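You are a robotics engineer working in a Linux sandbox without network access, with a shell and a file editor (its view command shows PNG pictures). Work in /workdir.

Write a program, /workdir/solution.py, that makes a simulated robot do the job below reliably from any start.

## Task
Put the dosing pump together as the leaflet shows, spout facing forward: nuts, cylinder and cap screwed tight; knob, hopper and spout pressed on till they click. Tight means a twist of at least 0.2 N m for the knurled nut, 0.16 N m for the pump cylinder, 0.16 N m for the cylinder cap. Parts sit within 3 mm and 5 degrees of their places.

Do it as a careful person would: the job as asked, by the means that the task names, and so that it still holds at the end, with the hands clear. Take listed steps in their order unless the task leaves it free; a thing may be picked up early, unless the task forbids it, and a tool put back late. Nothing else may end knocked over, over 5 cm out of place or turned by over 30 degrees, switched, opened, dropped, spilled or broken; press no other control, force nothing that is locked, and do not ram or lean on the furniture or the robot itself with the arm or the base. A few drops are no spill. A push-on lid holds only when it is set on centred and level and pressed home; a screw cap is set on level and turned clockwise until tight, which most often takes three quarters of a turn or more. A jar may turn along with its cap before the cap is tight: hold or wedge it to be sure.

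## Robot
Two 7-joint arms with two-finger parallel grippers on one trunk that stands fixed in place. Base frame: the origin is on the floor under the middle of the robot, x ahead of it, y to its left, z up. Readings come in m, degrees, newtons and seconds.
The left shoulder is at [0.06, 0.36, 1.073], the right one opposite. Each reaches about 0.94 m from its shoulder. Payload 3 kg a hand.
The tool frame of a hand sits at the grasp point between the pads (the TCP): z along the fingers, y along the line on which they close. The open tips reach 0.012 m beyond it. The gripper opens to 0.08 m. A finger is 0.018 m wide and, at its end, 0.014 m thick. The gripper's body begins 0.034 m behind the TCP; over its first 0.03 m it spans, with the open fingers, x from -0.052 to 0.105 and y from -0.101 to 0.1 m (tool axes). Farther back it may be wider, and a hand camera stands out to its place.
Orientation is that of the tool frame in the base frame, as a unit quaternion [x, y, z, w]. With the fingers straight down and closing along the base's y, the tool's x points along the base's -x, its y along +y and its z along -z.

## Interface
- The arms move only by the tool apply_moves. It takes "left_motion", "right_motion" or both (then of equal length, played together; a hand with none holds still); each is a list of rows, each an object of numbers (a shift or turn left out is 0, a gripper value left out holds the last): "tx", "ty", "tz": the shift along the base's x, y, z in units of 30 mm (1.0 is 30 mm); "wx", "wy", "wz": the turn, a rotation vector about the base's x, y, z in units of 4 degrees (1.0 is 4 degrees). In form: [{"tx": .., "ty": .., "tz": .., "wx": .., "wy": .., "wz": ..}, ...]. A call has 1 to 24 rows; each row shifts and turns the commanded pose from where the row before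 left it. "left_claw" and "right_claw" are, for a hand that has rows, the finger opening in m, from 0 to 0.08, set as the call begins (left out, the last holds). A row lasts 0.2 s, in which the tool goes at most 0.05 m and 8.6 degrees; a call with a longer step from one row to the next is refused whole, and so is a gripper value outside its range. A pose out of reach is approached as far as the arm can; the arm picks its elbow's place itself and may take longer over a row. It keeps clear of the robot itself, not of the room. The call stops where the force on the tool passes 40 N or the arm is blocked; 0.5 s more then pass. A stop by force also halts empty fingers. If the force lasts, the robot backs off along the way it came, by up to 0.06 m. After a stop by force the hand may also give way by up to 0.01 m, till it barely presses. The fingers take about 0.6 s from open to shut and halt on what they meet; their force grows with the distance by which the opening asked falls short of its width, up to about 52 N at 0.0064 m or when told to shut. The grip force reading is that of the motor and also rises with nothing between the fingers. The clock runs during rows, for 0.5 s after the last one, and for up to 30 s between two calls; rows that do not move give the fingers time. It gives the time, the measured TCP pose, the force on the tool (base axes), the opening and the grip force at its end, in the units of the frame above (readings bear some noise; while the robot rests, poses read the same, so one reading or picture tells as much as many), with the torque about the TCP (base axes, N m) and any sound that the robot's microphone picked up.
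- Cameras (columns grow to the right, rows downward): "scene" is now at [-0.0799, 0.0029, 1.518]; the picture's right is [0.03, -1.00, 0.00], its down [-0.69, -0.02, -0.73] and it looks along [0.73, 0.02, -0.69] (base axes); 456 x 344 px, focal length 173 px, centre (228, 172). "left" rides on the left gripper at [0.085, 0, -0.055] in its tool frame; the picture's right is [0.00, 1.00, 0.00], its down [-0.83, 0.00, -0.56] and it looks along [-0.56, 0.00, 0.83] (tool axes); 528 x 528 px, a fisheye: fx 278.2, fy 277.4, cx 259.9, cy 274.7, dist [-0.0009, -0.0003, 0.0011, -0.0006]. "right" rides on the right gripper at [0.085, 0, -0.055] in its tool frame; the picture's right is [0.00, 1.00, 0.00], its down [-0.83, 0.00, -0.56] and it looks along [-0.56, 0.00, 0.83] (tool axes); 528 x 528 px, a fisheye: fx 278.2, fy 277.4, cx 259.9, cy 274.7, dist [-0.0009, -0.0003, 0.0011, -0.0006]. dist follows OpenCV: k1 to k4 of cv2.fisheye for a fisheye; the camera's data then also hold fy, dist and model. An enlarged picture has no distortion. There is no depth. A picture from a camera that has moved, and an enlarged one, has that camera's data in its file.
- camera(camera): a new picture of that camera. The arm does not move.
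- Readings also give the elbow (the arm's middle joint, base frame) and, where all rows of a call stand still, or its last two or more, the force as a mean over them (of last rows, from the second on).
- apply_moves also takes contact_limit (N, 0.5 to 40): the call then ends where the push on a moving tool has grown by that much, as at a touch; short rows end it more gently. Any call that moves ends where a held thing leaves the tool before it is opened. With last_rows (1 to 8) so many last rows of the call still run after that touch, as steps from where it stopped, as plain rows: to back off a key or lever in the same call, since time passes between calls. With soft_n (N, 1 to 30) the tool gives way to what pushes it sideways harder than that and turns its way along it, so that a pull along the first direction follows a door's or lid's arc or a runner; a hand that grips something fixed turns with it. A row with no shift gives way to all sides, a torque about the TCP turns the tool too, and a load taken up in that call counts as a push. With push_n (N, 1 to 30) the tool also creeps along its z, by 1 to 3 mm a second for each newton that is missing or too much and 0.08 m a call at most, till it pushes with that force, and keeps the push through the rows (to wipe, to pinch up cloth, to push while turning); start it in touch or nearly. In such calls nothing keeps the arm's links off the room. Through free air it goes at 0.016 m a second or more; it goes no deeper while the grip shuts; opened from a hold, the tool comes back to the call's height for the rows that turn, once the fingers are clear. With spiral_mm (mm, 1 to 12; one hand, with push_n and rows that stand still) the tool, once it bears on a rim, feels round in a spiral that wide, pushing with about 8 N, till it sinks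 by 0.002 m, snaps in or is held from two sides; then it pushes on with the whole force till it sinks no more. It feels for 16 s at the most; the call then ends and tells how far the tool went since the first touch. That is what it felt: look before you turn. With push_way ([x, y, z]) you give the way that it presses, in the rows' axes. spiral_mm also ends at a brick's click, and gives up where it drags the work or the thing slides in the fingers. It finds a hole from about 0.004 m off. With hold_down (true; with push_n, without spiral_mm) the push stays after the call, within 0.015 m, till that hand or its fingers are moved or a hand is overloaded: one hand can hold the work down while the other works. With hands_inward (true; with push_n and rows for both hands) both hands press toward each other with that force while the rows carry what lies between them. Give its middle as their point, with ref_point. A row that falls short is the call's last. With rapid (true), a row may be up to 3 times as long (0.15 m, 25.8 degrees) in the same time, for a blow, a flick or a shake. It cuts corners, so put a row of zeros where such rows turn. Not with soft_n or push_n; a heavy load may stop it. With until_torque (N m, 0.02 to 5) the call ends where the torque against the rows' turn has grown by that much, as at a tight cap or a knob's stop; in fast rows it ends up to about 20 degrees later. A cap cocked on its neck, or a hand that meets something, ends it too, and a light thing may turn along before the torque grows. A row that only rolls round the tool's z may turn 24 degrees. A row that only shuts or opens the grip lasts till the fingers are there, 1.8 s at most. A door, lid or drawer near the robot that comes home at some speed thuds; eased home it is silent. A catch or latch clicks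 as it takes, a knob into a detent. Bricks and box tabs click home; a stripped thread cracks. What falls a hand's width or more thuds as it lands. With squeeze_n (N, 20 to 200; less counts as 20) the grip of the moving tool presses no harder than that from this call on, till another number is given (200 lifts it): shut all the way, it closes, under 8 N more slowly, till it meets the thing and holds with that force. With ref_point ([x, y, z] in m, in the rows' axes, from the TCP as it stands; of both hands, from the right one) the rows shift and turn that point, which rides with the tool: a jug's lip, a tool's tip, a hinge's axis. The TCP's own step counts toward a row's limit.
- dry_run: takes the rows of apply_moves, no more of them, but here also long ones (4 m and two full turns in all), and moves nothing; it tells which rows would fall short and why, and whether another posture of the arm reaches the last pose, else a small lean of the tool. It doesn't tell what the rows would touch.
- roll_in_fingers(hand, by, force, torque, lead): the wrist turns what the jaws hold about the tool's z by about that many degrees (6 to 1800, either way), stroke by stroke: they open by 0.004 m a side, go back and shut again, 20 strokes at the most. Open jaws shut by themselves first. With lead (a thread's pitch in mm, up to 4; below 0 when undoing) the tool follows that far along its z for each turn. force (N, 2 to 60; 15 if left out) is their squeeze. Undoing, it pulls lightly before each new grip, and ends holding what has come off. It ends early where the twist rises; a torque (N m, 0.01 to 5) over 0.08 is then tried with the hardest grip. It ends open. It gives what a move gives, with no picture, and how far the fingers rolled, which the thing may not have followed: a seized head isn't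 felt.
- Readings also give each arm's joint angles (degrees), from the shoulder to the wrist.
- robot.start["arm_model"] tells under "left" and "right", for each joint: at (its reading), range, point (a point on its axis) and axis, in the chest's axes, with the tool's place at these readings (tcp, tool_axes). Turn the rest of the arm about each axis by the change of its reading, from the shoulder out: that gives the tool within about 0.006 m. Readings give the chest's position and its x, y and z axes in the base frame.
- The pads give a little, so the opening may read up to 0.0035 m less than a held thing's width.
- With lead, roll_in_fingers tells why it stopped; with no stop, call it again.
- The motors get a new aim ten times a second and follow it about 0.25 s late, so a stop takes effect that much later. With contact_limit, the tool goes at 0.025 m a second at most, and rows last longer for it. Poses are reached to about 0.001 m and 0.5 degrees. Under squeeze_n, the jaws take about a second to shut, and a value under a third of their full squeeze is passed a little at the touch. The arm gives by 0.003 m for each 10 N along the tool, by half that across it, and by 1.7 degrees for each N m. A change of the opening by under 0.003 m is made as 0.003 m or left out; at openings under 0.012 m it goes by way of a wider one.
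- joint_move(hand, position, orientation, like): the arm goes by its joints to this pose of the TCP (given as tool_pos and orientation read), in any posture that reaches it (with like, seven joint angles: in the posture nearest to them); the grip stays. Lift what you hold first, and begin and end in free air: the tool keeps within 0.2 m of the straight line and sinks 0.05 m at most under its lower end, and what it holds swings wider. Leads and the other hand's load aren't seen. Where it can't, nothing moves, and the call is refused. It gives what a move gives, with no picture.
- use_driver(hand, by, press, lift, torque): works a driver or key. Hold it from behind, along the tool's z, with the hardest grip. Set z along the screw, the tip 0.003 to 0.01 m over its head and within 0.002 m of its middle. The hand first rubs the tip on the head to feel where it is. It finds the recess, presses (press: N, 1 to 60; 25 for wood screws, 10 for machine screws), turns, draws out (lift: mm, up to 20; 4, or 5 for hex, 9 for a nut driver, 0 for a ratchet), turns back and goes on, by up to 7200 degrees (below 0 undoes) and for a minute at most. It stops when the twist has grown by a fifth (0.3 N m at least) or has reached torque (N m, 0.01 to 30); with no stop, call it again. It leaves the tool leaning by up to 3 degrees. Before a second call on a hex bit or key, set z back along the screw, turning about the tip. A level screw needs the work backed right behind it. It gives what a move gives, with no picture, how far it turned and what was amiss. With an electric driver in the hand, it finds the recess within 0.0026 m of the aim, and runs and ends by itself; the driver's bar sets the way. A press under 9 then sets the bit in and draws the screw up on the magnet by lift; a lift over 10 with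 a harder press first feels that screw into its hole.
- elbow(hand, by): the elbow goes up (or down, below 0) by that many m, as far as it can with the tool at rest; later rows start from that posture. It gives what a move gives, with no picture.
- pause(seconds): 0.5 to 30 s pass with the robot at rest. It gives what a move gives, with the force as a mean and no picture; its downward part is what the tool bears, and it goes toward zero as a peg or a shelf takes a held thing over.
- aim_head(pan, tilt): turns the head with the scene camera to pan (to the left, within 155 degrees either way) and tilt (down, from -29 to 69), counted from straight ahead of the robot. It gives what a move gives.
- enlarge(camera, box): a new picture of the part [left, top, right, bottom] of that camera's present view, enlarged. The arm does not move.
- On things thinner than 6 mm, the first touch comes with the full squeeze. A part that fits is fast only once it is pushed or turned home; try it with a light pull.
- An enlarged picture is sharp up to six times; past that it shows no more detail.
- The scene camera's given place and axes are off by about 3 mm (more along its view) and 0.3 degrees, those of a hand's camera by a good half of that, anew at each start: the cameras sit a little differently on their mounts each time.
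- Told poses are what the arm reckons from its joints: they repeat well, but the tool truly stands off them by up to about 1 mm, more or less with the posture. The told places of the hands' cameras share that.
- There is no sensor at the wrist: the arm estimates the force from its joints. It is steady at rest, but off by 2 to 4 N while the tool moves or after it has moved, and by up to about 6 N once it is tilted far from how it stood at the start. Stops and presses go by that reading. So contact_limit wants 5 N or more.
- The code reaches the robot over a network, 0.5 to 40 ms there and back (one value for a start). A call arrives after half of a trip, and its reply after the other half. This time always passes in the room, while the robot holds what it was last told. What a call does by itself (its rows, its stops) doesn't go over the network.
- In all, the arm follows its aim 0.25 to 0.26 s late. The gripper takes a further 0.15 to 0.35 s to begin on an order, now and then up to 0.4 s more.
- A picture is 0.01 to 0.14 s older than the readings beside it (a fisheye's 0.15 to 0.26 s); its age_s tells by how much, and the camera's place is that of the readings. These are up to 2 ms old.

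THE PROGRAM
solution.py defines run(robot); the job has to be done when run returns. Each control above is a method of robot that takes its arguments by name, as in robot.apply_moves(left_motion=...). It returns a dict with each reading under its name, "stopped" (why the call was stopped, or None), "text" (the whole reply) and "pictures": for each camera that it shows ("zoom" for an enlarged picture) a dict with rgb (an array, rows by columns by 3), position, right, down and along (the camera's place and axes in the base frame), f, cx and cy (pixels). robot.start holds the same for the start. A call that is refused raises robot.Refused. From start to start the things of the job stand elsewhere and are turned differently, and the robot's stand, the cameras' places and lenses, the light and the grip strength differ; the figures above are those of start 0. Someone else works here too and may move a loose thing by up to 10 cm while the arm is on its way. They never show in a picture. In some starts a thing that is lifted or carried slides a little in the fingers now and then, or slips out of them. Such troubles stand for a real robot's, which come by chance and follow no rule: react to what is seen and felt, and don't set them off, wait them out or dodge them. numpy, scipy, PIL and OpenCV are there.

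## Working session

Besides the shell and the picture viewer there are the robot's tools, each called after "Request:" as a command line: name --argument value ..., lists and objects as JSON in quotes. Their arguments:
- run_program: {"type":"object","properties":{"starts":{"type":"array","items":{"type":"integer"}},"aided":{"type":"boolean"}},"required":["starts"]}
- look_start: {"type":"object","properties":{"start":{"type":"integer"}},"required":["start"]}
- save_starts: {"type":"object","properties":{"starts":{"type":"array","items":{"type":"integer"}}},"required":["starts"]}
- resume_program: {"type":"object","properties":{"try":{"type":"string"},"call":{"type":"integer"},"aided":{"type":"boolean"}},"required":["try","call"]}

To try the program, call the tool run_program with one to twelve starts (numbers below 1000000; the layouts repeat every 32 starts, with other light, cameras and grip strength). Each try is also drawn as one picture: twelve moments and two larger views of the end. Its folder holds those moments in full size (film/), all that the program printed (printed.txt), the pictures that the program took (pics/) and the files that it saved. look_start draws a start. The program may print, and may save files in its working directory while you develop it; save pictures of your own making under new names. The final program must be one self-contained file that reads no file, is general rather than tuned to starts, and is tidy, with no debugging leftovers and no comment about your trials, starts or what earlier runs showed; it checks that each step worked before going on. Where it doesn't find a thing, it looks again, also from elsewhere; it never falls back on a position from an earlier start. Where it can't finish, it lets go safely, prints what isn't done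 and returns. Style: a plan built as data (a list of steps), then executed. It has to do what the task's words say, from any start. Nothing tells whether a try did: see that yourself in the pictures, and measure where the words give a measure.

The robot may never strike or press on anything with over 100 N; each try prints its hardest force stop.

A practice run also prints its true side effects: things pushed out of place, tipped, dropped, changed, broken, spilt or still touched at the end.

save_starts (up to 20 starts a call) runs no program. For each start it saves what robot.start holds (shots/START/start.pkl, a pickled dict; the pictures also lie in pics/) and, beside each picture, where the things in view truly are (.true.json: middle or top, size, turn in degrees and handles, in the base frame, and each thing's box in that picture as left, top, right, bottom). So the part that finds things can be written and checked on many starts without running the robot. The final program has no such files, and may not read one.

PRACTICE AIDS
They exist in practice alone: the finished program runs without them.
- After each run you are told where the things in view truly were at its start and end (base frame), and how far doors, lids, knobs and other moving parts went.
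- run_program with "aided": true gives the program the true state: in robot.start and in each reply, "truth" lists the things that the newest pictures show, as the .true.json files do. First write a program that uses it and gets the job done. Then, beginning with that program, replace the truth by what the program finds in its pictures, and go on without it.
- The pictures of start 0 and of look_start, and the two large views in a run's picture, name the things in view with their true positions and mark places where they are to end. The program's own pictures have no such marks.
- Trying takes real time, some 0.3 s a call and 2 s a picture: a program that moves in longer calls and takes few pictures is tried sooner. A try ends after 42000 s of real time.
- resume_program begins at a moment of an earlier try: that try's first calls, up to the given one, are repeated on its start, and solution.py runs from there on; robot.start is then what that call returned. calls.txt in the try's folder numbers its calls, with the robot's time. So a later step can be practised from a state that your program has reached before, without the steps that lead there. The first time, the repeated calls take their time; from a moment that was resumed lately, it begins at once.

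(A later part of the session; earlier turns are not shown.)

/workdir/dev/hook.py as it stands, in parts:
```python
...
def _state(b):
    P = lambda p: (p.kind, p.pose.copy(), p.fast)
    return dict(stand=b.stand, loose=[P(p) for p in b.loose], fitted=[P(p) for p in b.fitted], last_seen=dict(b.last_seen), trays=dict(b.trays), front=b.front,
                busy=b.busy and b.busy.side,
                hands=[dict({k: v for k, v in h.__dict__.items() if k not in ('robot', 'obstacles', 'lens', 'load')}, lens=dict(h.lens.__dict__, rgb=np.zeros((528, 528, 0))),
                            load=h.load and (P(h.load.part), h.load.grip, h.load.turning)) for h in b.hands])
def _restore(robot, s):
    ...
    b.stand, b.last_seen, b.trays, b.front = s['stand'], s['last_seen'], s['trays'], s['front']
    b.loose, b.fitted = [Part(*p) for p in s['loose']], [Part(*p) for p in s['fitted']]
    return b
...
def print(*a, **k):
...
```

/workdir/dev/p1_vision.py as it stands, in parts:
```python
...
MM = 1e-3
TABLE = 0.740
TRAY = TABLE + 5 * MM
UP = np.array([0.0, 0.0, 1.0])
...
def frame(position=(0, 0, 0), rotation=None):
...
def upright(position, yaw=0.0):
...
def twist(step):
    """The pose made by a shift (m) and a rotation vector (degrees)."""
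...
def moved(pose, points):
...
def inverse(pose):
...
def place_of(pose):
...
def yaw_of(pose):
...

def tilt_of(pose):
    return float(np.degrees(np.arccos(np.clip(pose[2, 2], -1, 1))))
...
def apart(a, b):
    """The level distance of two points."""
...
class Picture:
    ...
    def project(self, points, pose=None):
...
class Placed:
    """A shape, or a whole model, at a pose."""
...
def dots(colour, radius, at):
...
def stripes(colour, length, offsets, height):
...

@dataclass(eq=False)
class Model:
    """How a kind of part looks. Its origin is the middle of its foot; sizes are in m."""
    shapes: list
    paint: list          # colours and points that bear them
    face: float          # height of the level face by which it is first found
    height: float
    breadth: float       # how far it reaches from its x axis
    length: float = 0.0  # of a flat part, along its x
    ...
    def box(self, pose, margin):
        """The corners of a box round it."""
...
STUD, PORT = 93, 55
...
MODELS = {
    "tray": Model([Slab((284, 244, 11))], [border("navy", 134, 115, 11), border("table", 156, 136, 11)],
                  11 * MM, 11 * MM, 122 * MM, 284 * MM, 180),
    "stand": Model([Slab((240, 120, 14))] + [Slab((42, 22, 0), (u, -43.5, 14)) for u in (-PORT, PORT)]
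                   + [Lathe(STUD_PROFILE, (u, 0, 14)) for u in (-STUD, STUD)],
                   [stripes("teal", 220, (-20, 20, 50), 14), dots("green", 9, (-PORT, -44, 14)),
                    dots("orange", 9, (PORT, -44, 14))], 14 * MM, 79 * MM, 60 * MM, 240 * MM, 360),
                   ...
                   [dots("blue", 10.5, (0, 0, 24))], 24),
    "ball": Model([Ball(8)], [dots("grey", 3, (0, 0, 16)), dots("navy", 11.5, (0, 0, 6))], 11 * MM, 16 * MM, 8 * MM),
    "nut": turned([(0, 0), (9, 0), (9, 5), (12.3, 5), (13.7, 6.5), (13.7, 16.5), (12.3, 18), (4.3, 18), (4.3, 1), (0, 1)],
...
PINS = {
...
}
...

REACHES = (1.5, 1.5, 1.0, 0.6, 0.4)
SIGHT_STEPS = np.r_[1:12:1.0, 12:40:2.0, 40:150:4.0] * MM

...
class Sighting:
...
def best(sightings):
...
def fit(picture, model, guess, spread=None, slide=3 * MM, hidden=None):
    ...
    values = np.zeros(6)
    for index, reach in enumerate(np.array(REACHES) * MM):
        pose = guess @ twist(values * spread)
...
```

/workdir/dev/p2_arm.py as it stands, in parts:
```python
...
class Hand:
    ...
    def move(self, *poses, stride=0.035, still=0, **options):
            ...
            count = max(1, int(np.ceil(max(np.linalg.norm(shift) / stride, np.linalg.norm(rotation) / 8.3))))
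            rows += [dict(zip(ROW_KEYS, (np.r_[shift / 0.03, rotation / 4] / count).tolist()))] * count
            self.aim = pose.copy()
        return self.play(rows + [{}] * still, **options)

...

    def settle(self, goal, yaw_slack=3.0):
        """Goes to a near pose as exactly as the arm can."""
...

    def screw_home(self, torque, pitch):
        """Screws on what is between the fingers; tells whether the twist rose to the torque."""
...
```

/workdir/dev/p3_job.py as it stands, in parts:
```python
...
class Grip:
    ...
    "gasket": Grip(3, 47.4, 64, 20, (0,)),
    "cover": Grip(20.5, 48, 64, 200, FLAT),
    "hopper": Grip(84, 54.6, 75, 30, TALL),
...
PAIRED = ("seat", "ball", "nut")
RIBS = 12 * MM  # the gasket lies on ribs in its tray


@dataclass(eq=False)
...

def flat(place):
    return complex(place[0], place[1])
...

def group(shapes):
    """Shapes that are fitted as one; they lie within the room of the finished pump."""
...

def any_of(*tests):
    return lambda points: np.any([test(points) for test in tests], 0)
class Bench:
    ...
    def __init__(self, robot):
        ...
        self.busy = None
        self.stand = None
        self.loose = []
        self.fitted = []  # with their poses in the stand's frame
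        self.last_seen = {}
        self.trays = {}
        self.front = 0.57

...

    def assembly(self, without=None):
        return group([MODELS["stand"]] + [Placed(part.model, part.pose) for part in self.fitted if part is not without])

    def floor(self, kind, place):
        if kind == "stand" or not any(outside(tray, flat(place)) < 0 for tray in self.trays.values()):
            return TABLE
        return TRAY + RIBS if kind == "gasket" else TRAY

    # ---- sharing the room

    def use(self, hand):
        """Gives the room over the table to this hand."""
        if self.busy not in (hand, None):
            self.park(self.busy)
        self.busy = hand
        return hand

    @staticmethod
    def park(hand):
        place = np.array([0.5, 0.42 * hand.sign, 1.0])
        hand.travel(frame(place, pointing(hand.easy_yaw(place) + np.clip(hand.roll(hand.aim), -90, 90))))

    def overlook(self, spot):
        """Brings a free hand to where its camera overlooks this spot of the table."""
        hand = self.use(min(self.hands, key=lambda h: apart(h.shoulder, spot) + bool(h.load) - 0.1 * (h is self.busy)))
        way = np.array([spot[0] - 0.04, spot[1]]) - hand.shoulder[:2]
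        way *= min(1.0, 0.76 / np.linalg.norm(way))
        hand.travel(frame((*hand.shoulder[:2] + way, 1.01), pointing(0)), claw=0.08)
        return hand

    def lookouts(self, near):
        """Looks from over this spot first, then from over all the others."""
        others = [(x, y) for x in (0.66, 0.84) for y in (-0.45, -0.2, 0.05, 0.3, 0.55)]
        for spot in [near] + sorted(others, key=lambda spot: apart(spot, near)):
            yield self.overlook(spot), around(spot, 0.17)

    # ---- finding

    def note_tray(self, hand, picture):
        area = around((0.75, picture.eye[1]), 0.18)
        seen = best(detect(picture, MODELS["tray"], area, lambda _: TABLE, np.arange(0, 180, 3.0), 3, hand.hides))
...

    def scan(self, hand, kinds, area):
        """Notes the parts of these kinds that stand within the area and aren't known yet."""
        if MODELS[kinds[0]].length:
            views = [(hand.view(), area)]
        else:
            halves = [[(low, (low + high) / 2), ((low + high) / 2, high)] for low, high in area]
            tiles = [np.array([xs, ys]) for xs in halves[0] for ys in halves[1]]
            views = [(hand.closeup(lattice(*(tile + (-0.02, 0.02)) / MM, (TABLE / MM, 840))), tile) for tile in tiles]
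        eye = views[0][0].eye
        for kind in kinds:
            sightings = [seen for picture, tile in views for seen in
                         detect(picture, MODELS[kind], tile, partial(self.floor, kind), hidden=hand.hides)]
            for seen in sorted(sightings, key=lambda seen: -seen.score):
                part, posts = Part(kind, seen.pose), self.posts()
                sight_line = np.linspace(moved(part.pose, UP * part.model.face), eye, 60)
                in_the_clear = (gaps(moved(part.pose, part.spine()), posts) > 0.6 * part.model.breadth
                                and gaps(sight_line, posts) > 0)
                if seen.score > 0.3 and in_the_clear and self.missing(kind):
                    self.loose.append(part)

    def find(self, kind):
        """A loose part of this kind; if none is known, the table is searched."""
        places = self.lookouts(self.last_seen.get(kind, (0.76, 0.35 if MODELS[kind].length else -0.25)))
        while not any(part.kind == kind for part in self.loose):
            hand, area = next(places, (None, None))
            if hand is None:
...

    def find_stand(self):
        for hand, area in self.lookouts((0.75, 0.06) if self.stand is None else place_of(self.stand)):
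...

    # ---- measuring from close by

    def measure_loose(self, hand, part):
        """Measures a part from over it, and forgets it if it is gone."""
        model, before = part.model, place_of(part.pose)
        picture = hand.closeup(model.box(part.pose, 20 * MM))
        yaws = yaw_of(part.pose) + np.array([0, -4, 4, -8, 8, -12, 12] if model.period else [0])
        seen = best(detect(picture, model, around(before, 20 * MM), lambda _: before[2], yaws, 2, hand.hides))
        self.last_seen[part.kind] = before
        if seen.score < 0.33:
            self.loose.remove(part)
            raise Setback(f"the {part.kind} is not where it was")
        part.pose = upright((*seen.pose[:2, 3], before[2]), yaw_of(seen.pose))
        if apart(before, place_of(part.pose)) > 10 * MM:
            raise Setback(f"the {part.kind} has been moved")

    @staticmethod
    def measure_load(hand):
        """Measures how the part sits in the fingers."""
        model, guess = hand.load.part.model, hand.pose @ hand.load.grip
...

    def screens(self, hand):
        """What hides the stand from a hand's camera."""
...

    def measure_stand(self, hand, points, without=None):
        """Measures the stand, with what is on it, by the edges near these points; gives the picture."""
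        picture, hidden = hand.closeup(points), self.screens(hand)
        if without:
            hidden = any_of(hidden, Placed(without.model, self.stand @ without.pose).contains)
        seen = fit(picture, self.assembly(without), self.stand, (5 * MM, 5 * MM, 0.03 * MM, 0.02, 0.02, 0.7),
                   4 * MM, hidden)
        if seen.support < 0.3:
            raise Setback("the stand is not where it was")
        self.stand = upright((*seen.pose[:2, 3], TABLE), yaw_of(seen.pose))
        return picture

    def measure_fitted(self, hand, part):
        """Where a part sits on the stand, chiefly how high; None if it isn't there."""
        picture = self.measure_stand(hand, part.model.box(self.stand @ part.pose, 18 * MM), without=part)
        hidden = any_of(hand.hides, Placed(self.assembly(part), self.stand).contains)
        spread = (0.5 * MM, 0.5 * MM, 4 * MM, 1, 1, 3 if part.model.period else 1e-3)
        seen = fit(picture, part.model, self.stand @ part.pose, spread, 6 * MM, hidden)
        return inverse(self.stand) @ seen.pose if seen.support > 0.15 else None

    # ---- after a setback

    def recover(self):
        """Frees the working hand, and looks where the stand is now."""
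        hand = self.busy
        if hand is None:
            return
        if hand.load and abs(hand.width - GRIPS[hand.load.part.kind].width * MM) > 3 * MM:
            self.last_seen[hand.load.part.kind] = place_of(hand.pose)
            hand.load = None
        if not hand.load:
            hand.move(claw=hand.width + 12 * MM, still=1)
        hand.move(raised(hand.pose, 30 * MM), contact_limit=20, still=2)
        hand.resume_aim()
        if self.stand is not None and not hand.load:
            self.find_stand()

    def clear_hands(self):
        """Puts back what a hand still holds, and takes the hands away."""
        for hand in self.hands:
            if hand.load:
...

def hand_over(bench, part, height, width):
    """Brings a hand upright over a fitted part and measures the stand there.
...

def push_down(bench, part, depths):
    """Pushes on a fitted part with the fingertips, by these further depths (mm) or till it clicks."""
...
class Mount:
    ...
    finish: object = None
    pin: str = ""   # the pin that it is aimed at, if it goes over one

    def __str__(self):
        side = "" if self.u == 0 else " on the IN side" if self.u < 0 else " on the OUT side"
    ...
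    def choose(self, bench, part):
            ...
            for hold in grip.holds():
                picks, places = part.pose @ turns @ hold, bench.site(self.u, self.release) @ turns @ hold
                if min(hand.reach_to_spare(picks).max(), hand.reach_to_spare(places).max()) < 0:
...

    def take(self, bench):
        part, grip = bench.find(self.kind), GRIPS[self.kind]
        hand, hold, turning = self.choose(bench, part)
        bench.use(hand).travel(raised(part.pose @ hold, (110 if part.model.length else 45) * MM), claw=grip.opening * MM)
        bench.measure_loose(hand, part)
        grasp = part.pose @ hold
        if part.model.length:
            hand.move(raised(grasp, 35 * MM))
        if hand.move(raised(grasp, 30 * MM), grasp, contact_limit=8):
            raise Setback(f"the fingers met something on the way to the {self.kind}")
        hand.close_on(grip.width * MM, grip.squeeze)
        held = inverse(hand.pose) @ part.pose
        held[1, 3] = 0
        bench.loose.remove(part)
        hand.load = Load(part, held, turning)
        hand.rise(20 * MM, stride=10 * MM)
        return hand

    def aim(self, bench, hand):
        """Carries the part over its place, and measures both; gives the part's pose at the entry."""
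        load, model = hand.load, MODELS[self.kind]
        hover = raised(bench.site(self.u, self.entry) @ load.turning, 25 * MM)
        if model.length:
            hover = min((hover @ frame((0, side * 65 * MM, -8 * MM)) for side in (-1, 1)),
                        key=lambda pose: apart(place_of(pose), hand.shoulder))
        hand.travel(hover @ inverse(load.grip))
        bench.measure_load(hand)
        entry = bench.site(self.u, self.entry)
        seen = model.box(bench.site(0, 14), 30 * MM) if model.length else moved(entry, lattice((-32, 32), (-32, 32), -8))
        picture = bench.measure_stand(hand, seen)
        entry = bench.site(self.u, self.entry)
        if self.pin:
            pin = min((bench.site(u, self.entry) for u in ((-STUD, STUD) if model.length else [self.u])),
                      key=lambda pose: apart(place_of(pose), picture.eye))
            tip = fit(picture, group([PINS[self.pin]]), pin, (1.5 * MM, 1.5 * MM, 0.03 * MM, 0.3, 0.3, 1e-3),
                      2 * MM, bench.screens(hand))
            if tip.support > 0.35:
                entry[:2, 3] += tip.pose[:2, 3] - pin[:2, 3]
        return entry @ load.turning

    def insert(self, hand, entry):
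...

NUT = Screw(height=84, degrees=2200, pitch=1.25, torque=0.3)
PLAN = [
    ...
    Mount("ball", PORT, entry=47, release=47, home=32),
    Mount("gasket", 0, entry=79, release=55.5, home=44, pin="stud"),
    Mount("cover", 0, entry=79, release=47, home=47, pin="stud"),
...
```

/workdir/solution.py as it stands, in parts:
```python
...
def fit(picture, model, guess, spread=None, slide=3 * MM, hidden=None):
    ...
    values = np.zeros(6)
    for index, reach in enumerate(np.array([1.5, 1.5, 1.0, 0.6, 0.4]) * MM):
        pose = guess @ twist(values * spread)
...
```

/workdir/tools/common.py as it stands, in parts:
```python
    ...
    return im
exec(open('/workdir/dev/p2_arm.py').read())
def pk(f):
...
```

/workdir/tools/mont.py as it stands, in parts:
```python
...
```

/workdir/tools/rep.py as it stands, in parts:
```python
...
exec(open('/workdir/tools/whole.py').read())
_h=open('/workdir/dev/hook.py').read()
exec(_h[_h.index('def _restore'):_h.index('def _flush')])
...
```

View /tmp/a.png

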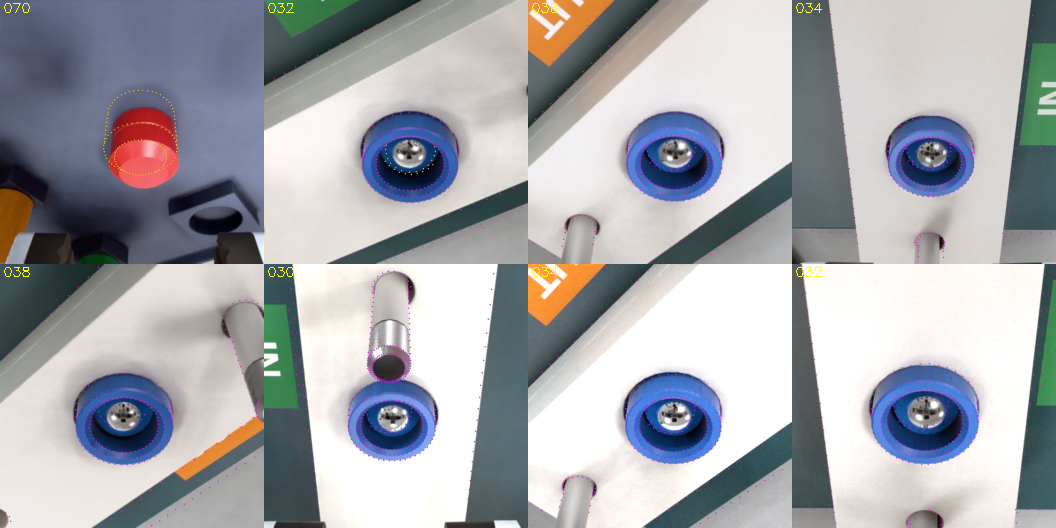

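```bash
cd /workdir && awk '$2>=104 && $2<=125' runs/028_start3/log.txt | grep -E "picture|>>>|fit ball" | sed -E 's/^\[ *([0-9]+) +[0-9.]+\] +/\1 /; s/yaw [-0-9.]+ tilt [0-9.]+ shift/sh/; s/, /,/g' | cut -c1-120 | head -24; python3 - <<'EOF'
exec(open('/workdir/tools/rep.py').read())
for n in range(30,48):
    try: p,b,h,tr=shot('028_start3',n)
    except Exception as e: break
    print(n,[(t['centre'],np.round(p.project(np.array(t['centre']))).tolist()) for t in tr if 'ball' in t['name']])
EOF
```

```text
105 >>> Setback in setting the ball in on the OUT side: stopped in row 9 (right hand): the held thing left the tool; the
109 picture 34 right view f278
111 picture 35 right closeup f231
112 picture 36 right closeup f233
113 picture 37 right closeup f566
114 picture 38 right closeup f572
114 fit ball sup 0.39 col 0.58 at [858.6,-188.3,745.0] sh [1.8,0.8,0.0] | err [265.6,-145.3] z 8.0 yaw 0.0 tilt 17
116 picture 39 right closeup f230
117 picture 40 right closeup f233
118 picture 41 right closeup f567
119 picture 42 right closeup f574
119 fit ball sup 0.63 col 0.25 at [593.7,-43.4,740.0] sh [-1.3,0.6,-0.0] | err [0.7,-0.4] z 3.0 yaw 0.0 tilt 17
119 fit ball sup 0.50 col 0.32 at [628.1,102.6,740.0] sh [1.1,-1.4,0.0] | err [11.1,3.6] z -32.0 yaw 0.0 tilt 1
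121 picture 43 right closeup f230
122 picture 44 right closeup f233
123 picture 45 right closeup f566
124 picture 46 right closeup f575
124 fit ball sup 0.35 col 0.48 at [613.5,-244.6,745.0] sh [-1.5,1.4,0.0] | err [20.5,-201.6] z 8.0 yaw 0.0 tilt 17
124 fit ball sup 0.32 col 0.52 at [614.7,-254.1,745.0] sh [-1.3,-0.1,0.0] | err [21.7,-211.1] z 8.0 yaw 0.0 tilt 17
124 fit ball sup 0.72 col 0.25 at [593.7,-43.2,740.0] sh [0.7,0.8,0.0] | err [0.7,-0.2] z 3.0 yaw 0.0 tilt 17
124 fit ball sup 0.26 col 0.66 at [786.7,-319.5,745.0] sh [-1.3,1.5,-0.0] | err [193.7,-276.5] z 8.0 yaw 0.0 tilt 17
124 fit ball sup 0.36 col 0.55 at [804.2,-316.9,745.0] sh [-1.8,0.1,0.0] | err [211.2,-273.9] z 8.0 yaw 0.0 tilt 17
30 [([0.616, 0.099, 0.821], [261.0, 266.0]), ([0.654, -0.206, 0.753], [-2695.0, -758.0])]
31 [([0.616, 0.099, 0.821], [288.0, 507.0]), ([0.654, -0.206, 0.753], [-1802.0, -216.0])]
32 [([0.617, 0.099, 0.78], [261.0, 284.0]), ([0.654, -0.206, 0.753], [-2656.0, -473.0])]
33 [([0.617, 0.099, 0.78], [5798.0, -1161.0]), ([0.654, -0.206, 0.753], [289.0, 277.0])]
34 [([0.617, 0.099, 0.78], [294.0, 188.0]), ([0.593, -0.043, 0.748], [168.0, 164.0])]
35 [([0.617, 0.099, 0.78], [622.0, 397.0]), ([0.593, -0.043, 0.748], [499.0, 370.0])]
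36 [([0.617, 0.099, 0.78], [158.0, 400.0]), ([0.593, -0.043, 0.748], [33.0, 373.0])]
37 [([0.617, 0.099, 0.78], [787.0, -4.0]), ([0.593, -0.043, 0.748], [485.0, -70.0])]
38 [([0.617, 0.099, 0.78], [368.0, -6.0]), ([0.593, -0.043, 0.748], [62.0, -73.0])]
39 [([0.617, 0.099, 0.78], [534.0, 418.0]), ([0.593, -0.043, 0.748], [421.0, 392.0])]
40 [([0.617, 0.099, 0.78], [70.0, 425.0]), ([0.593, -0.043, 0.748], [-45.0, 398.0])]
41 [([0.617, 0.099, 0.78], [574.0, 51.0]), ([0.593, -0.043, 0.748], [295.0, -15.0])]
42 [([0.617, 0.099, 0.78], [150.0, 49.0]), ([0.593, -0.043, 0.748], [-132.0, -17.0])]
43 [([0.617, 0.099, 0.78], [735.0, 418.0]), ([0.593, -0.043, 0.748], [615.0, 391.0])]
44 [([0.617, 0.099, 0.78], [275.0, 425.0]), ([0.593, -0.043, 0.748], [153.0, 398.0])]
45 [([0.617, 0.099, 0.78], [1074.0, 55.0]), ([0.593, -0.043, 0.748], [777.0, -11.0])]
46 [([0.617, 0.099, 0.78], [658.0, 50.0]), ([0.593, -0.043, 0.748], [357.0, -17.0])]
47 [([0.617, 0.099, 0.78], [556.0, 36.0]), ([0.593, -0.043, 0.748], [277.0, -17.0])]
```

```bash
cd /workdir && python3 tools/mont.py /tmp/a.png 3 0.66 runs/028_start3/v/0{34,39,44}.jpg; cat runs/028_start3/printed.txt | head; awk '$2>=100 && $2<=106' runs/028_start3/log.txt | grep -v "fit\|picture" | cut -c1-150
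```

```text
Done: finding the parts
Done: bringing the stand within reach
Done: setting the block in
Done: setting the seat in on the IN side
Done: setting the seat in on the OUT side
Done: setting the ball in on the IN side
Setback in setting the ball in on the OUT side: stopped in row 9 (right hand): the held thing left the tool; the commanded pose is now the measured one
Setback in setting the ball in on the OUT side: the ball is not where it was
Setback in setting the ball in on the OUT side: the ball is not where it was
Setback in setting the ball in on the OUT side: no hand can take the ball to its place
[ 100  158.1]   R apply r14 dt3.4 {'claw': 0.035} [655.1, -206.1, 809.3] y-15 l0 q7 29 ez1.29 F [-0.3, 1.1, 0.9] w35.3
[ 102  160.6]   R apply r2 dt2.5 {'contact_limit': 8} [653.4, -205.9, 764.1] y-15 l0 q7 29 ez1.26 F [0.1, 1.2, 1.4] w35.3
[ 103  162.7]   R apply r2 dt2.1 {'squeeze_n': 20, 'claw': 0.0} [653.4, -206.0, 764.2] y-15 l0 q7 29 ez1.26 F [0.2, 1.2, 1.4] w14.4
[ 104  163.8]   R apply r3 dt1.1  [653.6, -206.1, 784.3] y-15 l0 q7 29 ez1.28 F [0.5, 0.2, 0.4] w14.4
[ 105  165.8]   R apply r13 dt2.0  [685.8, -48.1, 831.0] y-0 l-0 q7 29 ez1.25 F [1.0, -0.1, 0.9] w6.5 stopped in row 9 (right hand): the held thing le
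[ 105  165.8] >>> Setback in setting the ball in on the OUT side: stopped in row 9 (right hand): the held thing left the tool; the commanded pose is n
[ 106  166.9]   R apply r1 dt1.1 {'claw': 0.0185} [686.0, -47.6, 830.8] y0 l-0 q7 28 ez1.24 F [0.3, 0.8, 1.2] w18.2
```

View /tmp/a.png

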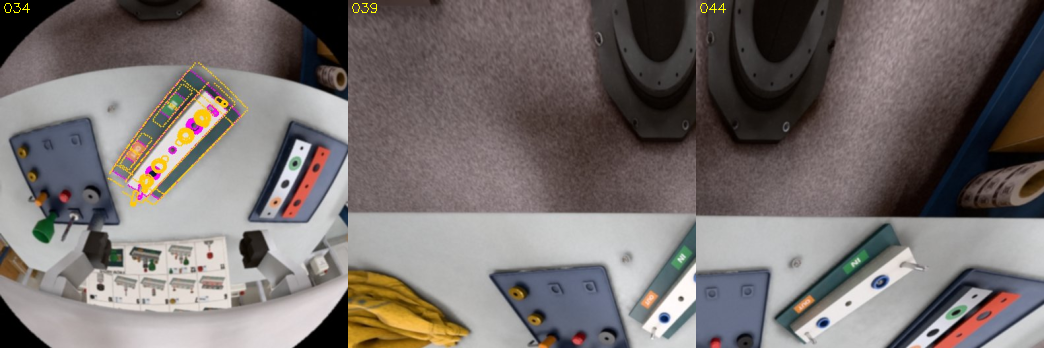

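```bash
cd /workdir && python3 - <<'EOF'
p='/workdir/dev/p1_vision.py'; s=open(p).read()
s=s.replace("REACHES = (1.5, 1.5, 1.0, 0.6, 0.4)\n","").replace("np.array(REACHES) * MM","np.array([1.5, 1.5, 1.0, 0.6, 0.4]) * MM")
s=s.replace('stripes("teal", 220, (-20, 20, 50), 14)','stripes("teal", 220, (-29, 32, 50), 14)')
open(p,'w').write(s)

p='/workdir/dev/p2_arm.py'; s=open(p).read()
old=s[s.index('            rows += [dict(zip(ROW_KEYS'):s.index('        return self.play(rows + [{}] * still')]
s=s.replace(old,'''            marks = np.round(np.linspace(0 * shift, shift, count + 1), 4)  # the arm takes shifts to 0.1 mm
            rows += [dict(zip(ROW_KEYS, np.r_[step / 0.03, rotation / 4 / count].tolist()))
                     for step in np.diff(marks, axis=0)]
            self.aim = frame(place_of(self.aim) + marks[-1], pose[:3, :3])
''')
old=s[s.index('    def settle(self'):s.index('    def screw_home(')]
s=s.replace(old,'''    def settle(self, goal):
        """Goes to a near pose as exactly as the arm can."""
        self.move(goal, stride=0.015, still=1)
        shift, rotation = difference(self.pose, goal)
        if np.linalg.norm(shift) > 1.0 * MM or np.linalg.norm(rotation) > 0.4:
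            self.aim = frame(place_of(goal) - 0.7 * shift, Rotation.from_rotvec(-0.7 * rotation, True).as_matrix() @ goal[:3, :3])
            self.move(goal, still=1)

''')
open(p,'w').write(s)
EOF
cat > /tmp/t3.py <<'EOF'
exec(open('/workdir/tools/rep.py').read())
import re
shots=[]
for run in sorted(glob.glob('/workdir/runs/029_start*')):
    if run[-2:] in('t9','10'): continue
    seen=set()
    for f in sorted(glob.glob(run+'/v/*.pkl')):
        d=pickle.load(open(f,'rb')); h=next(h for h in d['state']['hands'] if h['side']==d['side'])
        key=h['load'] and (h['load'][0][0],h['load'][0][1][0,3])
        if key and key not in seen: seen.add(key); shots.append((run.split('/')[-1],int(f[-7:-4]),key[0]))
pickle.dump(shots,open('/workdir/data/inhand.pkl','wb')); print(len(shots))
EOF
python3 /tmp/t3.py; cat > tools/t_load.py <<'EOF'
exec(open('/workdir/tools/rep.py').read())
shots=pickle.load(open('/workdir/data/inhand.pkl','rb'))
res={}; t0=time.time(); count={}
for run,n,kind in shots:
    count[kind]=count.get(kind,0)+1
    if count[kind]>4: continue
    p,b,h,tr=shot(run,n); h.closeup=lambda pts:p
    g0=h.load.grip.copy()
    b.measure_load(h); ref=h.pose@h.load.grip
    out=[f"{(place_of(ref)-place_of(h.pose@g0))[2]/MM:.1f}"]
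    for dz in (-2.5,2,4,8):
        h.load.grip=inverse(h.pose)@raised(ref,dz*MM)
        try:
            b.measure_load(h); e=(place_of(h.pose@h.load.grip)-place_of(ref))/MM; out.append(f"{np.hypot(*e[:2]):.1f}/{e[2]:.1f}")
        except Setback: out.append('X')
    res.setdefault(kind,[]).append(' '.join(out))
for k,v in res.items(): print(k,' | '.join(v))
print(time.time()-t0)
EOF
python3 tools/t_load.py
```

```text
51
block -0.6 0.0/-0.0 0.0/0.0 0.0/0.0 2.7/1.1 | -0.3 0.0/-0.0 0.0/0.0 0.0/-0.0 5.0/6.7 | -1.3 0.0/-0.0 0.0/-0.0 0.0/0.0 2.1/4.4 | -0.8 0.0/-0.0 0.0/0.0 0.0/0.0 3.4/5.6
seat -0.0 1.6/-0.9 1.6/2.0 1.5/-0.9 7.0/4.0 | -0.0 1.0/-0.5 1.7/2.0 0.9/-0.5 6.7/3.9 | -0.0 0.6/-0.5 1.9/2.0 1.1/1.4 5.2/5.3 | -0.0 0.2/-0.1 1.9/2.0 0.2/-0.1 5.2/5.7
ball -0.0 1.4/-1.4 1.3/-1.3 1.2/-1.1 3.5/8.0 | -0.0 2.9/-1.8 2.4/-1.5 2.9/-2.0 3.2/1.7 | -0.0 2.6/-2.4 2.1/-1.7 2.0/-1.2 5.2/13.5 | -0.0 1.2/-1.1 2.6/2.0 3.1/0.9 0.9/2.6
gasket -0.7 0.0/-0.0 0.4/0.2 1.5/0.4 2.0/1.0 | -0.6 0.3/-0.2 0.2/0.1 0.1/0.1 0.7/0.2 | -0.9 0.0/-0.0 0.0/-0.0 0.0/0.0 2.5/1.6 | -0.1 0.0/0.0 0.0/0.0 0.2/0.0 0.7/0.2
cover -0.9 0.0/-0.0 0.0/0.0 0.0/0.0 1.0/1.9 | -0.4 0.0/0.0 0.0/0.0 0.0/0.0 0.1/0.0
nut -0.0 0.2/-0.2 0.2/-0.2 0.2/-0.2 0.2/-0.2 | -0.0 0.4/-0.3 0.4/-0.3 0.4/-0.3 0.4/-0.3
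cylinder -0.1 1.2/-2.5 0.5/2.0 0.3/-0.4 0.3/8.0 | -0.0 1.2/-2.5 0.3/2.0 1.2/4.0 1.0/8.0
piston -0.0 1.5/-2.5 1.0/2.0 7.2/0.3 1.2/8.0 | -0.0 1.7/-2.5 0.9/2.0 6.0/0.4 1.1/8.0
cap -0.0 1.2/-0.7 1.2/-0.7 1.2/-0.7 1.1/-0.7 | -0.0 1.5/-0.9 1.5/-0.9 1.5/-0.9 1.5/-0.9
knob -0.0 1.8/-1.0 1.8/-1.0 1.8/-0.9 1.6/8.0
hopper -0.1 0.3/-2.5 1.4/-0.5 1.3/-0.4 4.9/4.1 | -0.0 0.6/-2.5 1.4/-0.7 2.7/0.9 10.9/5.0
spout -0.0 1.0/-0.4 1.0/-0.4 1.0/-0.4 5.1/3.1 | -0.0 2.3/-0.6 0.9/2.0 2.5/2.1 0.2/8.0
3.8042027950286865
```

```bash
cd /workdir && python3 - <<'EOF'
p='/workdir/dev/p3_job.py'; s=open(p).read()
old=s[s.index('    @staticmethod\n    def measure_load'):s.index('    def screens(')]
s=s.replace(old,'''    @staticmethod
    def measure_load(hand):
        """Measures how the part sits in the fingers, where it may have slid or swung."""
        model, guess = hand.load.part.model, hand.pose @ hand.load.grip
        picture = hand.closeup(model.box(guess, 12 * MM))
        tilt = max(0.3, model.height / (80 * MM))
        if model.length:
            spread = (3 * MM, 0.5 * MM, 3 * MM, 0.3, 3, 0.5)
            changes = [(0, 0, z * MM, 0, swing, 0) for z in (0, -4, -8) for swing in (0, -3, 3)]
        else:
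            spread = (2 * MM, 2 * MM, 0.05 * MM, tilt, tilt, 3 if model.period else 1e-3)
            changes = [(0, 0, z * MM, 0, 0, 0) for z in (0, 2, 3, 4, *range(-2, -11, -1))]

        def merit(seen):
            shift = (place_of(seen.pose) - place_of(guess)) / MM
            return seen.support - 0.08 * np.hypot(*shift[:2]) - 0.05 * (abs(shift[2]) > 1.5)

        seen = max((fit(picture, model, guess @ twist(change), spread, 2 * MM, hand.hides) for change in changes), key=merit)
        if seen.support < 0.25:
            raise Setback(f"the {hand.load.part.kind} can't be made out in the fingers")
        hand.load.grip = inverse(hand.pose) @ seen.pose

''')
open(p,'w').write(s)
p='/workdir/tools/t_load.py'; s=open(p).read()
s=s.replace("for dz in (-2.5,2,4,8):","for dz,sw in ((-2.5,0),(2,0),(4.5,0),(8.3,0))+(((0,2.2),(0,-4.5),(4,6)) if MODELS[kind].length else ()):").replace("raised(ref,dz*MM)","raised(ref,dz*MM)@twist((0,0,0,0,sw,0))")
s=s.replace("""out.append(f"{np.hypot(*e[:2]):.1f}/{e[2]:.1f}")""","""out.append(f"{np.hypot(*e[:2]):.1f}/{e[2]:.1f}"+(f"/{tilt_of(inverse(ref)@h.pose@h.load.grip):.1f}" if sw else ''))""").replace("count[kind]>4","count[kind]>3")
open(p,'w').write(s)
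EOF
python3 tools/t_load.py
```

```text
block -0.6 0.0/0.1 0.0/0.1 0.0/0.0 0.0/0.0 0.0/0.1/0.1 0.0/0.0/0.0 0.0/0.0/0.0 | -0.3 0.0/0.0 0.0/-0.0 0.0/0.0 0.0/0.0 0.0/0.0/0.1 0.0/0.0/0.1 0.0/0.0/0.1 | -1.3 0.0/0.0 0.0/-0.0 0.0/0.0 0.0/0.0 0.0/0.0/0.1 0.0/0.0/0.1 0.0/0.0/0.0
seat -0.0 0.9/-0.5 1.7/-1.0 0.9/-0.5 1.2/-0.7 | -0.0 0.9/-0.5 0.0/-0.0 0.9/-0.5 1.1/-0.7 | -0.0 0.6/-0.5 0.0/-0.0 0.6/-0.5 0.9/-0.7
ball -0.0 0.6/-0.5 0.1/-0.0 0.7/-0.5 0.9/-0.7 | -0.0 0.8/-0.5 0.0/-0.0 0.8/-0.5 0.7/0.3 | -0.0 0.7/-0.5 0.0/-0.0 0.7/-0.5 0.9/-0.7
gasket -0.7 0.0/-0.0 0.0/0.0 0.0/0.0 0.0/-0.0 0.0/-0.0/0.1 0.0/-0.0/0.1 0.0/0.0/0.1 | -0.6 0.3/-0.2 0.3/-0.2 0.3/-0.2 0.3/-0.2 0.3/-0.2/0.1 0.3/-0.2/0.1 0.3/-0.2/0.1 | -1.0 0.0/0.0 0.0/0.0 0.0/0.0 0.0/0.0 0.0/0.0/0.1 0.0/0.0/0.1 0.0/0.0/0.1
cover -0.9 0.0/0.0 0.0/0.0 0.0/0.0 0.0/0.0 0.0/0.0/0.0 0.0/0.0/0.0 0.0/0.0/0.0 | -0.4 0.0/0.0 0.0/0.0 0.0/0.0 0.0/0.0 0.0/0.0/0.0 0.0/0.0/0.0 0.0/0.0/0.0
nut -0.0 0.7/-0.5 0.0/-0.0 0.7/-0.5 0.4/0.3 | -0.0 0.7/-0.5 0.0/-0.0 0.7/-0.5 0.4/0.3
cylinder -0.1 0.2/-0.5 0.0/-0.1 0.2/-0.5 0.3/-0.6 | -0.0 0.0/-0.5 0.0/-0.0 0.0/-0.5 0.1/-0.7
piston -0.0 0.1/-0.5 0.0/-0.0 0.1/-0.5 0.0/0.3 | -0.0 0.0/0.5 0.0/0.0 0.0/0.5 0.1/0.3
cap -0.0 0.9/-0.5 0.0/-0.0 0.9/-0.5 1.2/-0.7 | -0.0 0.9/-0.5 0.1/-0.0 0.9/-0.5 1.2/-0.7
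knob -0.0 0.9/-0.5 1.8/-1.0 0.9/-0.5 1.3/-0.7
hopper -0.1 1.5/-0.5 0.2/-0.1 1.5/-0.5 1.0/-0.7 | -0.0 1.0/-0.5 0.0/-0.0 1.0/-0.5 1.5/-0.7
spout -0.0 1.1/-0.5 0.6/-0.0 1.1/-0.5 1.3/-0.6 | -0.0 2.1/-0.5 0.9/-0.0 2.1/-0.5 2.4/-0.7
27.721020460128784
```

```bash
cd /workdir && python3 - <<'EOF'
p='/workdir/dev/p3_job.py'; s=open(p).read()
def swap(a,b,new):
    global s
    i=s.index(a); j=s.index(b,i)
    s=s[:i]+new+s[j:]
s=s.replace('"cover": Grip(20.5, 48','"cover": Grip(20, 48')
swap('@dataclass\nclass Load:','def flat(','''@dataclass
class Load:
    part: Part
    grip: np.ndarray  # the part's pose in the tool's frame
    goal: np.ndarray  # its pose, in the stand's frame, where it is to be let go


''')
swap('def group(shapes)','def any_of(','''def group(shapes, paint=()):
    """Shapes that are fitted as one; they lie within the room of the finished pump."""
    return Model(shapes, paint, 0.0, 0.19, 0.06, 0.24)


''')
s=s.replace('''        self.stand = None
        self.loose = []''','''        self.stand = None
        self.stand_moved = False
        self.loose = []''')
swap('    def assembly(self','    # ---- sharing the room','''    def assembly(self, without=None):
        parts = [Placed(part.model, part.pose) for part in self.fitted if part is not without]
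        return group([MODELS["stand"]] + parts, MODELS["stand"].paint)

    def floor(self, kind, place):
        """The height on which a loose part of this kind stands there."""
        if any(outside(tray, flat(place)) < 0 for tray in self.trays.values()):
            return TRAY + RIBS if kind == "gasket" else TRAY
        if self.stand is None:
            return TABLE
        u, v, _ = np.abs(moved(inverse(self.stand), (*place[:2], 0)))
        layers = [Part("stand", frame())] + self.fitted
        return TABLE + max((part.pose[2, 3] + part.model.face for part in layers
                            if u < part.model.length / 2 and v < part.model.breadth), default=0.0)

''')
swap('    def scan(self','    def find(self','''    def scan(self, hand, kinds, area):
        """Notes the parts of these kinds that stand within the area and aren't known yet."""
        area[0] = np.clip(area[0], self.front, LEAFLET_LINE + 0.05)
        if MODELS[kinds[0]].length:
            views = [(hand.view(), area)]
        else:
            heights = np.array([TABLE, TRAY + max(MODELS[kind].height for kind in kinds)]) / MM
            halves = [[(low, (low + high) / 2), ((low + high) / 2, high)] for low, high in area]
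            tiles = [np.array([xs, ys]) for xs in halves[0] for ys in halves[1]]
            views = [(hand.closeup(lattice(*(tile + (-0.02, 0.02)) / MM, heights)), tile) for tile in tiles]
        eye = views[0][0].eye
        for kind in kinds:
            sightings = [seen for picture, tile in views for seen in
                         detect(picture, MODELS[kind], tile, partial(self.floor, kind), hidden=hand.hides)]
            for seen in sorted(sightings, key=lambda seen: -seen.score):
                part, posts = Part(kind, seen.pose), self.posts()
                posts = posts[posts[:, 3] > part.pose[2, 3] + 2 * MM]
                sight_line = np.linspace(moved(part.pose, UP * part.model.face), eye, 60)
                in_the_clear = (gaps(moved(part.pose, part.spine()), posts) > 0.6 * part.model.breadth
                                and gaps(sight_line, posts) > 0)
                mistaken = any(kind == other and apart(place, place_of(part.pose)) < 8 * MM for other, place in self.misses)
                if seen.score > 0.3 and in_the_clear and not mistaken and self.missing(kind):
                    self.loose.append(part)

''')
s=s.replace('''        self.last_seen = {}
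''','''        self.last_seen = {}
        self.misses = []  # kinds and places of sightings that a closer look didn't bear out
''')
swap('    def find_stand(self','    # ---- measuring from close by','''    def fit_stand(self, picture, guess, hidden, without=None):
        """Fits the stand with what is on it, from a few turns of the guess."""
        model, spread = self.assembly(without), (5 * MM, 5 * MM, 0.03 * MM, 0.02, 0.02, 2)
        return max((fit(picture, model, guess @ upright((0, 0, 0), yaw), spread, 6 * MM, hidden) for yaw in (0, -1.6, 1.6)),
                   key=lambda seen: seen.support)

    def find_stand(self):
        known = [] if self.stand is None else [self.stand]
        for hand, area in self.lookouts(place_of(known[0]) if known else (0.75, 0.06)):
            picture = hand.view()
            poses = known + guesses(picture, MODELS["stand"], area, TABLE, np.arange(0, 360, 4.0), 3)
            seen = best(self.fit_stand(picture, pose, hand.hides) for pose in poses)
            if seen.score > 0.35:
                self.stand, self.stand_moved = upright((*seen.pose[:2, 3], TABLE), yaw_of(seen.pose)), False
                return
        raise Setback("the stand is nowhere to be seen")

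''')
swap('    def measure_loose(self','    @staticmethod\n    def measure_load','''    def measure_loose(self, hand, part):
        """Measures a part from over it, and forgets it if it is gone."""
        model, before = part.model, place_of(part.pose)
        picture = hand.closeup(model.box(part.pose, 20 * MM))
        yaws = yaw_of(part.pose) + np.array([0, -4, 4, -8, 8, -12, 12] if model.period else [0])
        seen = best([fit(picture, model, part.pose, hidden=hand.hides)]
                    + detect(picture, model, around(before, 20 * MM), lambda _: before[2], yaws, 2, hand.hides))
        self.last_seen[part.kind] = before
        if seen.score < 0.33:
            self.loose.remove(part)
            self.misses.append((part.kind, before))
            raise Setback(f"the {part.kind} is not where it was")
        part.pose = frame((*seen.pose[:2, 3], before[2]), seen.pose[:3, :3])
        if apart(before, place_of(part.pose)) > 10 * MM:
            raise Setback(f"the {part.kind} has been moved")

''')
swap('    def measure_stand(self','    def clear_hands(','''    def measure_stand(self, hand, points, without=None):
        """Measures the stand, with what is on it, by the edges near these points; gives the picture."""
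        picture, hidden = hand.closeup(points), self.screens(hand)
        if without:
            hidden = any_of(hidden, Placed(without.model, self.stand @ without.pose).contains)
        seen = self.fit_stand(picture, self.stand, hidden, without)
        if seen.support < 0.33:
            self.stand_moved = True
            raise Setback("the stand is not where it was")
        self.stand = upright((*seen.pose[:2, 3], TABLE), yaw_of(seen.pose))
        return picture

    def inspect(self, hand, part):
        """Where a part truly sits on the stand, from over it; None if it isn't there."""
        model, expected = part.model, self.stand @ part.pose
        picture = hand.closeup(model.box(expected, 18 * MM))
        if part.kind == "ball":
            return expected if colour_agreement(picture, model, expected, hand.hides) > 0.15 else None
        hidden = any_of(hand.hides, Placed(self.assembly(part), self.stand).contains)
        spread = (MM, MM, 3 * MM, 1, 3 if model.length else 1, 3 if model.period else 1e-3)
        changes = [(0, 0, z * MM, 0, swing, 0) for z in (0, 4, 8, 13, 19, 26)
                   for swing in ((0, -3, 3) if model.length and z else (0,))]
        seen = max((fit(picture, model, expected @ twist(change), spread, 3 * MM, hidden) for change in changes),
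                   key=lambda seen: seen.support - 0.05 * apart(place_of(seen.pose), place_of(expected)) / MM)
        return seen.pose if seen.support > 0.4 and seen.colour > 0.3 else None

    # ---- after a setback

    def recover(self):
        """Frees the working hand, notes where a load that it has lost may be, and finds the stand if need be."""
        hand = self.busy
        if hand is None:
            return
        load = hand.load
        if load and abs(hand.width - GRIPS[load.part.kind].width * MM) > 3 * MM:
            self.last_seen[load.part.kind], hand.load = place_of(hand.pose), None
            if apart(place_of(hand.pose @ load.grip), place_of(self.stand @ load.goal)) < 8 * MM:
                self.fitted.append(Part(load.part.kind, load.goal))
        if not hand.load:
            hand.move(claw=hand.width + 12 * MM, still=1)
        hand.move(raised(hand.pose, 30 * MM), contact_limit=20, still=2)
        hand.resume_aim()
        if self.stand_moved:
            self.find_stand()

''')
swap('def hand_over(','def push_down(','''def hand_over(bench, part, height, width, above=35):
    """Brings a hand upright over a fitted part and measures the stand there.

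    Gives the hand, and its pose with the TCP on the part's axis at this height (mm) over the table."""
    u = part.pose[0, 3] / MM
    poses = np.array([frame(place_of(bench.site(u, height)), pointing(yaw)) for yaw in range(0, 360, 5)])
    watched = moved(bench.stand @ part.pose, UP * part.model.height)
    costs = np.array([hand.drawbacks(poses, width, bench.posts(part), watched)
                      + np.abs(hand.roll(poses) - hand.wrist) / 100 + 5 * (hand is not bench.busy)
                      for hand in bench.hands])
    which, index = np.unravel_index(np.argmin(costs), costs.shape)
    if costs.min() > 2 * HOPELESS:
        raise Setback(f"no hand gets at the {part.kind}")
    hand = bench.use(bench.hands[which])
    hand.travel(raised(poses[index], above * MM), claw=width)
    bench.measure_stand(hand, part.model.box(bench.stand @ part.pose, 18 * MM), without=part)
    return hand, frame(place_of(bench.site(u, height)), poses[index, :3, :3])


''')
swap('    def take(self, bench)','NUT = Screw(','''    def take(self, bench):
        part, grip = bench.find(self.kind), GRIPS[self.kind]
        hand, hold, turning = self.choose(bench, part)
        over = (110 if part.model.length else 45) * MM
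        bench.use(hand).travel(raised(levelled(part.pose) @ hold, over), claw=grip.opening * MM)
        bench.measure_loose(hand, part)
        grasp = levelled(part.pose) @ hold
        hand.move(raised(grasp, 30 * MM))
        if hand.move(grasp, contact_limit=8) and hand.pose[2, 3] > part.pose[2, 3] + part.model.height + 9 * MM:
            raise Setback(f"the fingers met something on the way to the {self.kind}")
        hand.close_on(grip.width * MM, grip.squeeze)
        held = inverse(hand.pose) @ part.pose
        held[1, 3] = 0
        bench.loose.remove(part)
        hand.load = Load(part, held, frame((self.u * MM, 0, self.release * MM)) @ turning)
        hand.rise(20 * MM, stride=10 * MM)
        return hand

    def aim(self, bench, hand):
        """Carries the part over its place, and measures both; gives the part's pose at the entry."""
        load, model = hand.load, MODELS[self.kind]
        entry = raised(load.goal, (self.entry - self.release) * MM)
        hover = raised(bench.stand @ entry, 25 * MM)
        if model.length:
            hover = min((hover @ frame((0, side * 65 * MM, -8 * MM)) for side in (-1, 1)),
                        key=lambda pose: apart(place_of(pose), hand.shoulder))
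        hand.travel(hover @ inverse(load.grip))
        bench.measure_load(hand)
        if model.length:
            picture = bench.measure_stand(hand, model.box(bench.site(0, 14), 30 * MM))
        else:
            picture = bench.measure_stand(hand, moved(bench.stand @ entry, lattice((-32, 32), (-32, 32), -8)))
        entry = bench.stand @ entry
        if self.pin:
            pin = min((bench.site(u, self.entry) for u in ((-STUD, STUD) if model.length else [self.u])),
                      key=lambda pose: apart(place_of(pose), picture.eye))
            tip = fit(picture, group([PINS[self.pin]]), pin, (1.5 * MM, 1.5 * MM, 0.03 * MM, 0.3, 0.3, 1e-3),
                      2 * MM, bench.screens(hand))
            if tip.support > 0.35:
                entry[:2, 3] += tip.pose[:2, 3] - pin[:2, 3]
        return entry

    def lower(self, bench, hand, pose, height):
        """Lowers the part from a pose to a height (mm), and wiggles it off what it catches on.

        Gives the pose into which its guides have led it, or None if it stays caught."""
        part, bottom, caught = hand.load.part, TABLE + height * MM, pose[2, 3]

        def tool_at(z):
            return frame((*pose[:2, 3], z), pose[:3, :3]) @ inverse(hand.load.grip)

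        for radius in (2, 2, 3, 3, None):
            hand.move(tool_at(bottom - 1.2 * MM), contact_limit=14 if part.model.length else 9, still=1)
            if part.model.length:
                bench.measure_load(hand)
            now = hand.pose @ hand.load.grip
            highest = moved(now, part.spine())[:, 2].max()
            if highest < caught - 1.5 * MM:
                pose, caught = levelled(now), highest
            if highest < bottom + 1.8 * MM:
                return pose
            if radius:
                hand.move(tool_at(highest + 0.5 * MM), contact_limit=25)
                hand.wiggle(4 * MM, radius * MM, contact_limit=25)
        return None

    def set_in(self, bench):
        hand = next((bench.use(hand) for hand in bench.hands if hand.load), None) or self.take(bench)
        entry, plate = self.aim(bench, hand), MODELS[self.kind].length > 0
        if plate:
            hand.move(raised(entry, 17 * MM) @ inverse(hand.load.grip))
        hand.settle(raised(entry, 4 * MM) @ inverse(hand.load.grip))
        hand.clicked, pose = False, entry
        for height in (*(STUD_STAGES if plate else ()), self.release):
            pose = self.lower(bench, hand, pose, height)
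            if pose is None:
                hand.rise(entry[2, 3] + 8 * MM - (hand.pose @ hand.load.grip)[2, 3], contact_limit=25)
                raise Setback(f"the {self.kind} didn't go in")
        part = Part(self.kind, hand.load.goal, hand.clicked)
        bench.fitted.append(part)
        hand.load = None
        hand.move(claw=hand.width + 10 * MM, still=1)
        hand.rise((110 if plate else 35) * MM, still=2)
        hand.resume_aim()
        return part

    def check(self, bench, part):
        """Makes sure that the part is at home; else it counts as loose, or as lost."""
        hand = bench.busy
        part.pose[2, 3] = self.home * MM
        bench.measure_stand(hand, part.model.box(bench.stand @ part.pose, 18 * MM), without=part)
        seen = bench.inspect(hand, part)
        if seen is None:
            bench.fitted.remove(part)
            bench.last_seen[self.kind] = place_of(bench.stand @ part.pose)
            raise Setback(f"the {self.kind} is not at its place")
        if moved(seen, part.spine())[:, 2].max() > TABLE + (self.home + self.slack) * MM:
            if not self.finish:
                bench.fitted.remove(part)
                bench.loose.insert(0, Part(self.kind, seen))
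            raise Setback(f"the {self.kind} sits too high")

    def do(self, bench):
        part = next((part for part in bench.fitted if part.kind == self.kind and abs(part.pose[0, 3] - self.u * MM) < MM), None)
        if part is None:
            part = self.set_in(bench)
        elif not self.finish:
            hand_over(bench, part, self.entry + 30, 0.08, 70 if part.model.length else 0)
        if self.finish:
            self.finish.do(bench, part)
        self.check(bench, part)


''')
s=s.replace('''    pin: str = ""   # the pin that it is aimed at, if it goes over one
''','''    pin: str = ""   # the pin that it is aimed at, if it goes over one
    slack: float = 2.5  # how far over its home it may stay
''')
s=s.replace('home=44, pin="stud")','home=44, pin="stud", slack=9)')
s=s.replace("RIBS = 12 * MM  # the gasket lies on ribs in its tray\n","RIBS = 12 * MM  # the gasket lies on ribs in its tray\nSTUD_STAGES = (74, 62)  # heights (mm) just under the studs' tips and under the step where their threads end\n")
s=s.replace("part.pose @ turns @ hold, bench.site","levelled(part.pose) @ turns @ hold, bench.site")
open(p,'w').write(s)

p='/workdir/dev/p1_vision.py'; s=open(p).read()
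s=s.replace('''def tilt_of(pose):''','''def levelled(pose):
    return upright(pose[:3, 3], yaw_of(pose))


def tilt_of(pose):''')
s=s.replace('[dots("grey", 3, (0, 0, 16)), dots("navy", 11.5, (0, 0, 6))]','[dots("grey", 3, (0, 0, 16))]')
open(p,'w').write(s)
p='/workdir/dev/hook.py'; s=open(p).read()
s=s.replace("h.load.turning","h.load.goal").replace("front=b.front,","front=b.front, misses=list(b.misses), stand_moved=b.stand_moved,")
s=s.replace("    b.loose, b.fitted =","    b.misses, b.stand_moved = s.get('misses', []), s.get('stand_moved', False)\n    b.loose, b.fitted =")
open(p,'w').write(s)
EOF
cat tools/t_scan.py | head -50
```

```text
exec(open('/workdir/tools/whole.py').read())
class R: pass
for i in sorted(map(int,os.listdir('/workdir/data/survey'))):
    fs=sorted(glob.glob(f'/workdir/data/survey/{i}/*.png')); D=[load(f) for f in fs]
    r=R(); r.start=pickle.load(open(f'/workdir/shots/{i}/start.pkl','rb')); b=Bench(r); T=things(i)
    L=Picture(D[0],white=white(D[0])); W=Picture(D[1],white=white(D[1])); Z=Picture(D[2],white=white(D[1]))
    b.left.pose=frame((.70,.32,1.04),pointing(0)); b.right.pose=frame((.72,-.2,1.0),pointing(0))
    b.left.view=lambda:L; b.right.view=lambda:W; b.right.closeup=lambda p:Z
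    out=f'{i:2d}'; t0=time.process_time()
    for hand,plates in ((b.right,False),(b.left,True)):
        v=hand.view(); b.note_front(v); t=b.note_tray(hand,v); c=flat(t); sc=fit(v,MODELS['tray'],b.trays[hand.side],hidden=hand.hides)
        kinds=[k for k in GRIPS if bool(MODELS[k].length)==plates]
        mid=np.mean([true_pose(x)[:2,3] for x in T if x['name'].split()[1] in kinds],0)
        out+=f' front {b.front:.3f} tray {sc.support:.2f} {sc.colour:.2f} yaw {wrapped(yaw_of(b.trays[hand.side])-[x for x in T if x['name'].split()[1]==('block' if plates else 'spout')][0]['yaw'],180):.1f} off {np.array([c.real,c.imag])-mid}'
        b.scan(hand,kinds,around((c.real,c.imag),.14))
    print(out,'%.1fs'%(time.process_time()-t0))
    o=''
    for p in b.loose:
        tr=min((true_pose(t) for t in T if t['name'].split()[1]==p.kind),key=lambda q:apart(q[:2,3],p.pose[:2,3]))
        o+=f' {p.kind[:4]} {apart(tr[:2,3],p.pose[:2,3])*1e3:.0f}'+(f'/{wrapped(yaw_of(p.pose)-yaw_of(tr),p.model.period):.0f}' if p.model.period else '')
    print('  ',len(b.loose),o)
```

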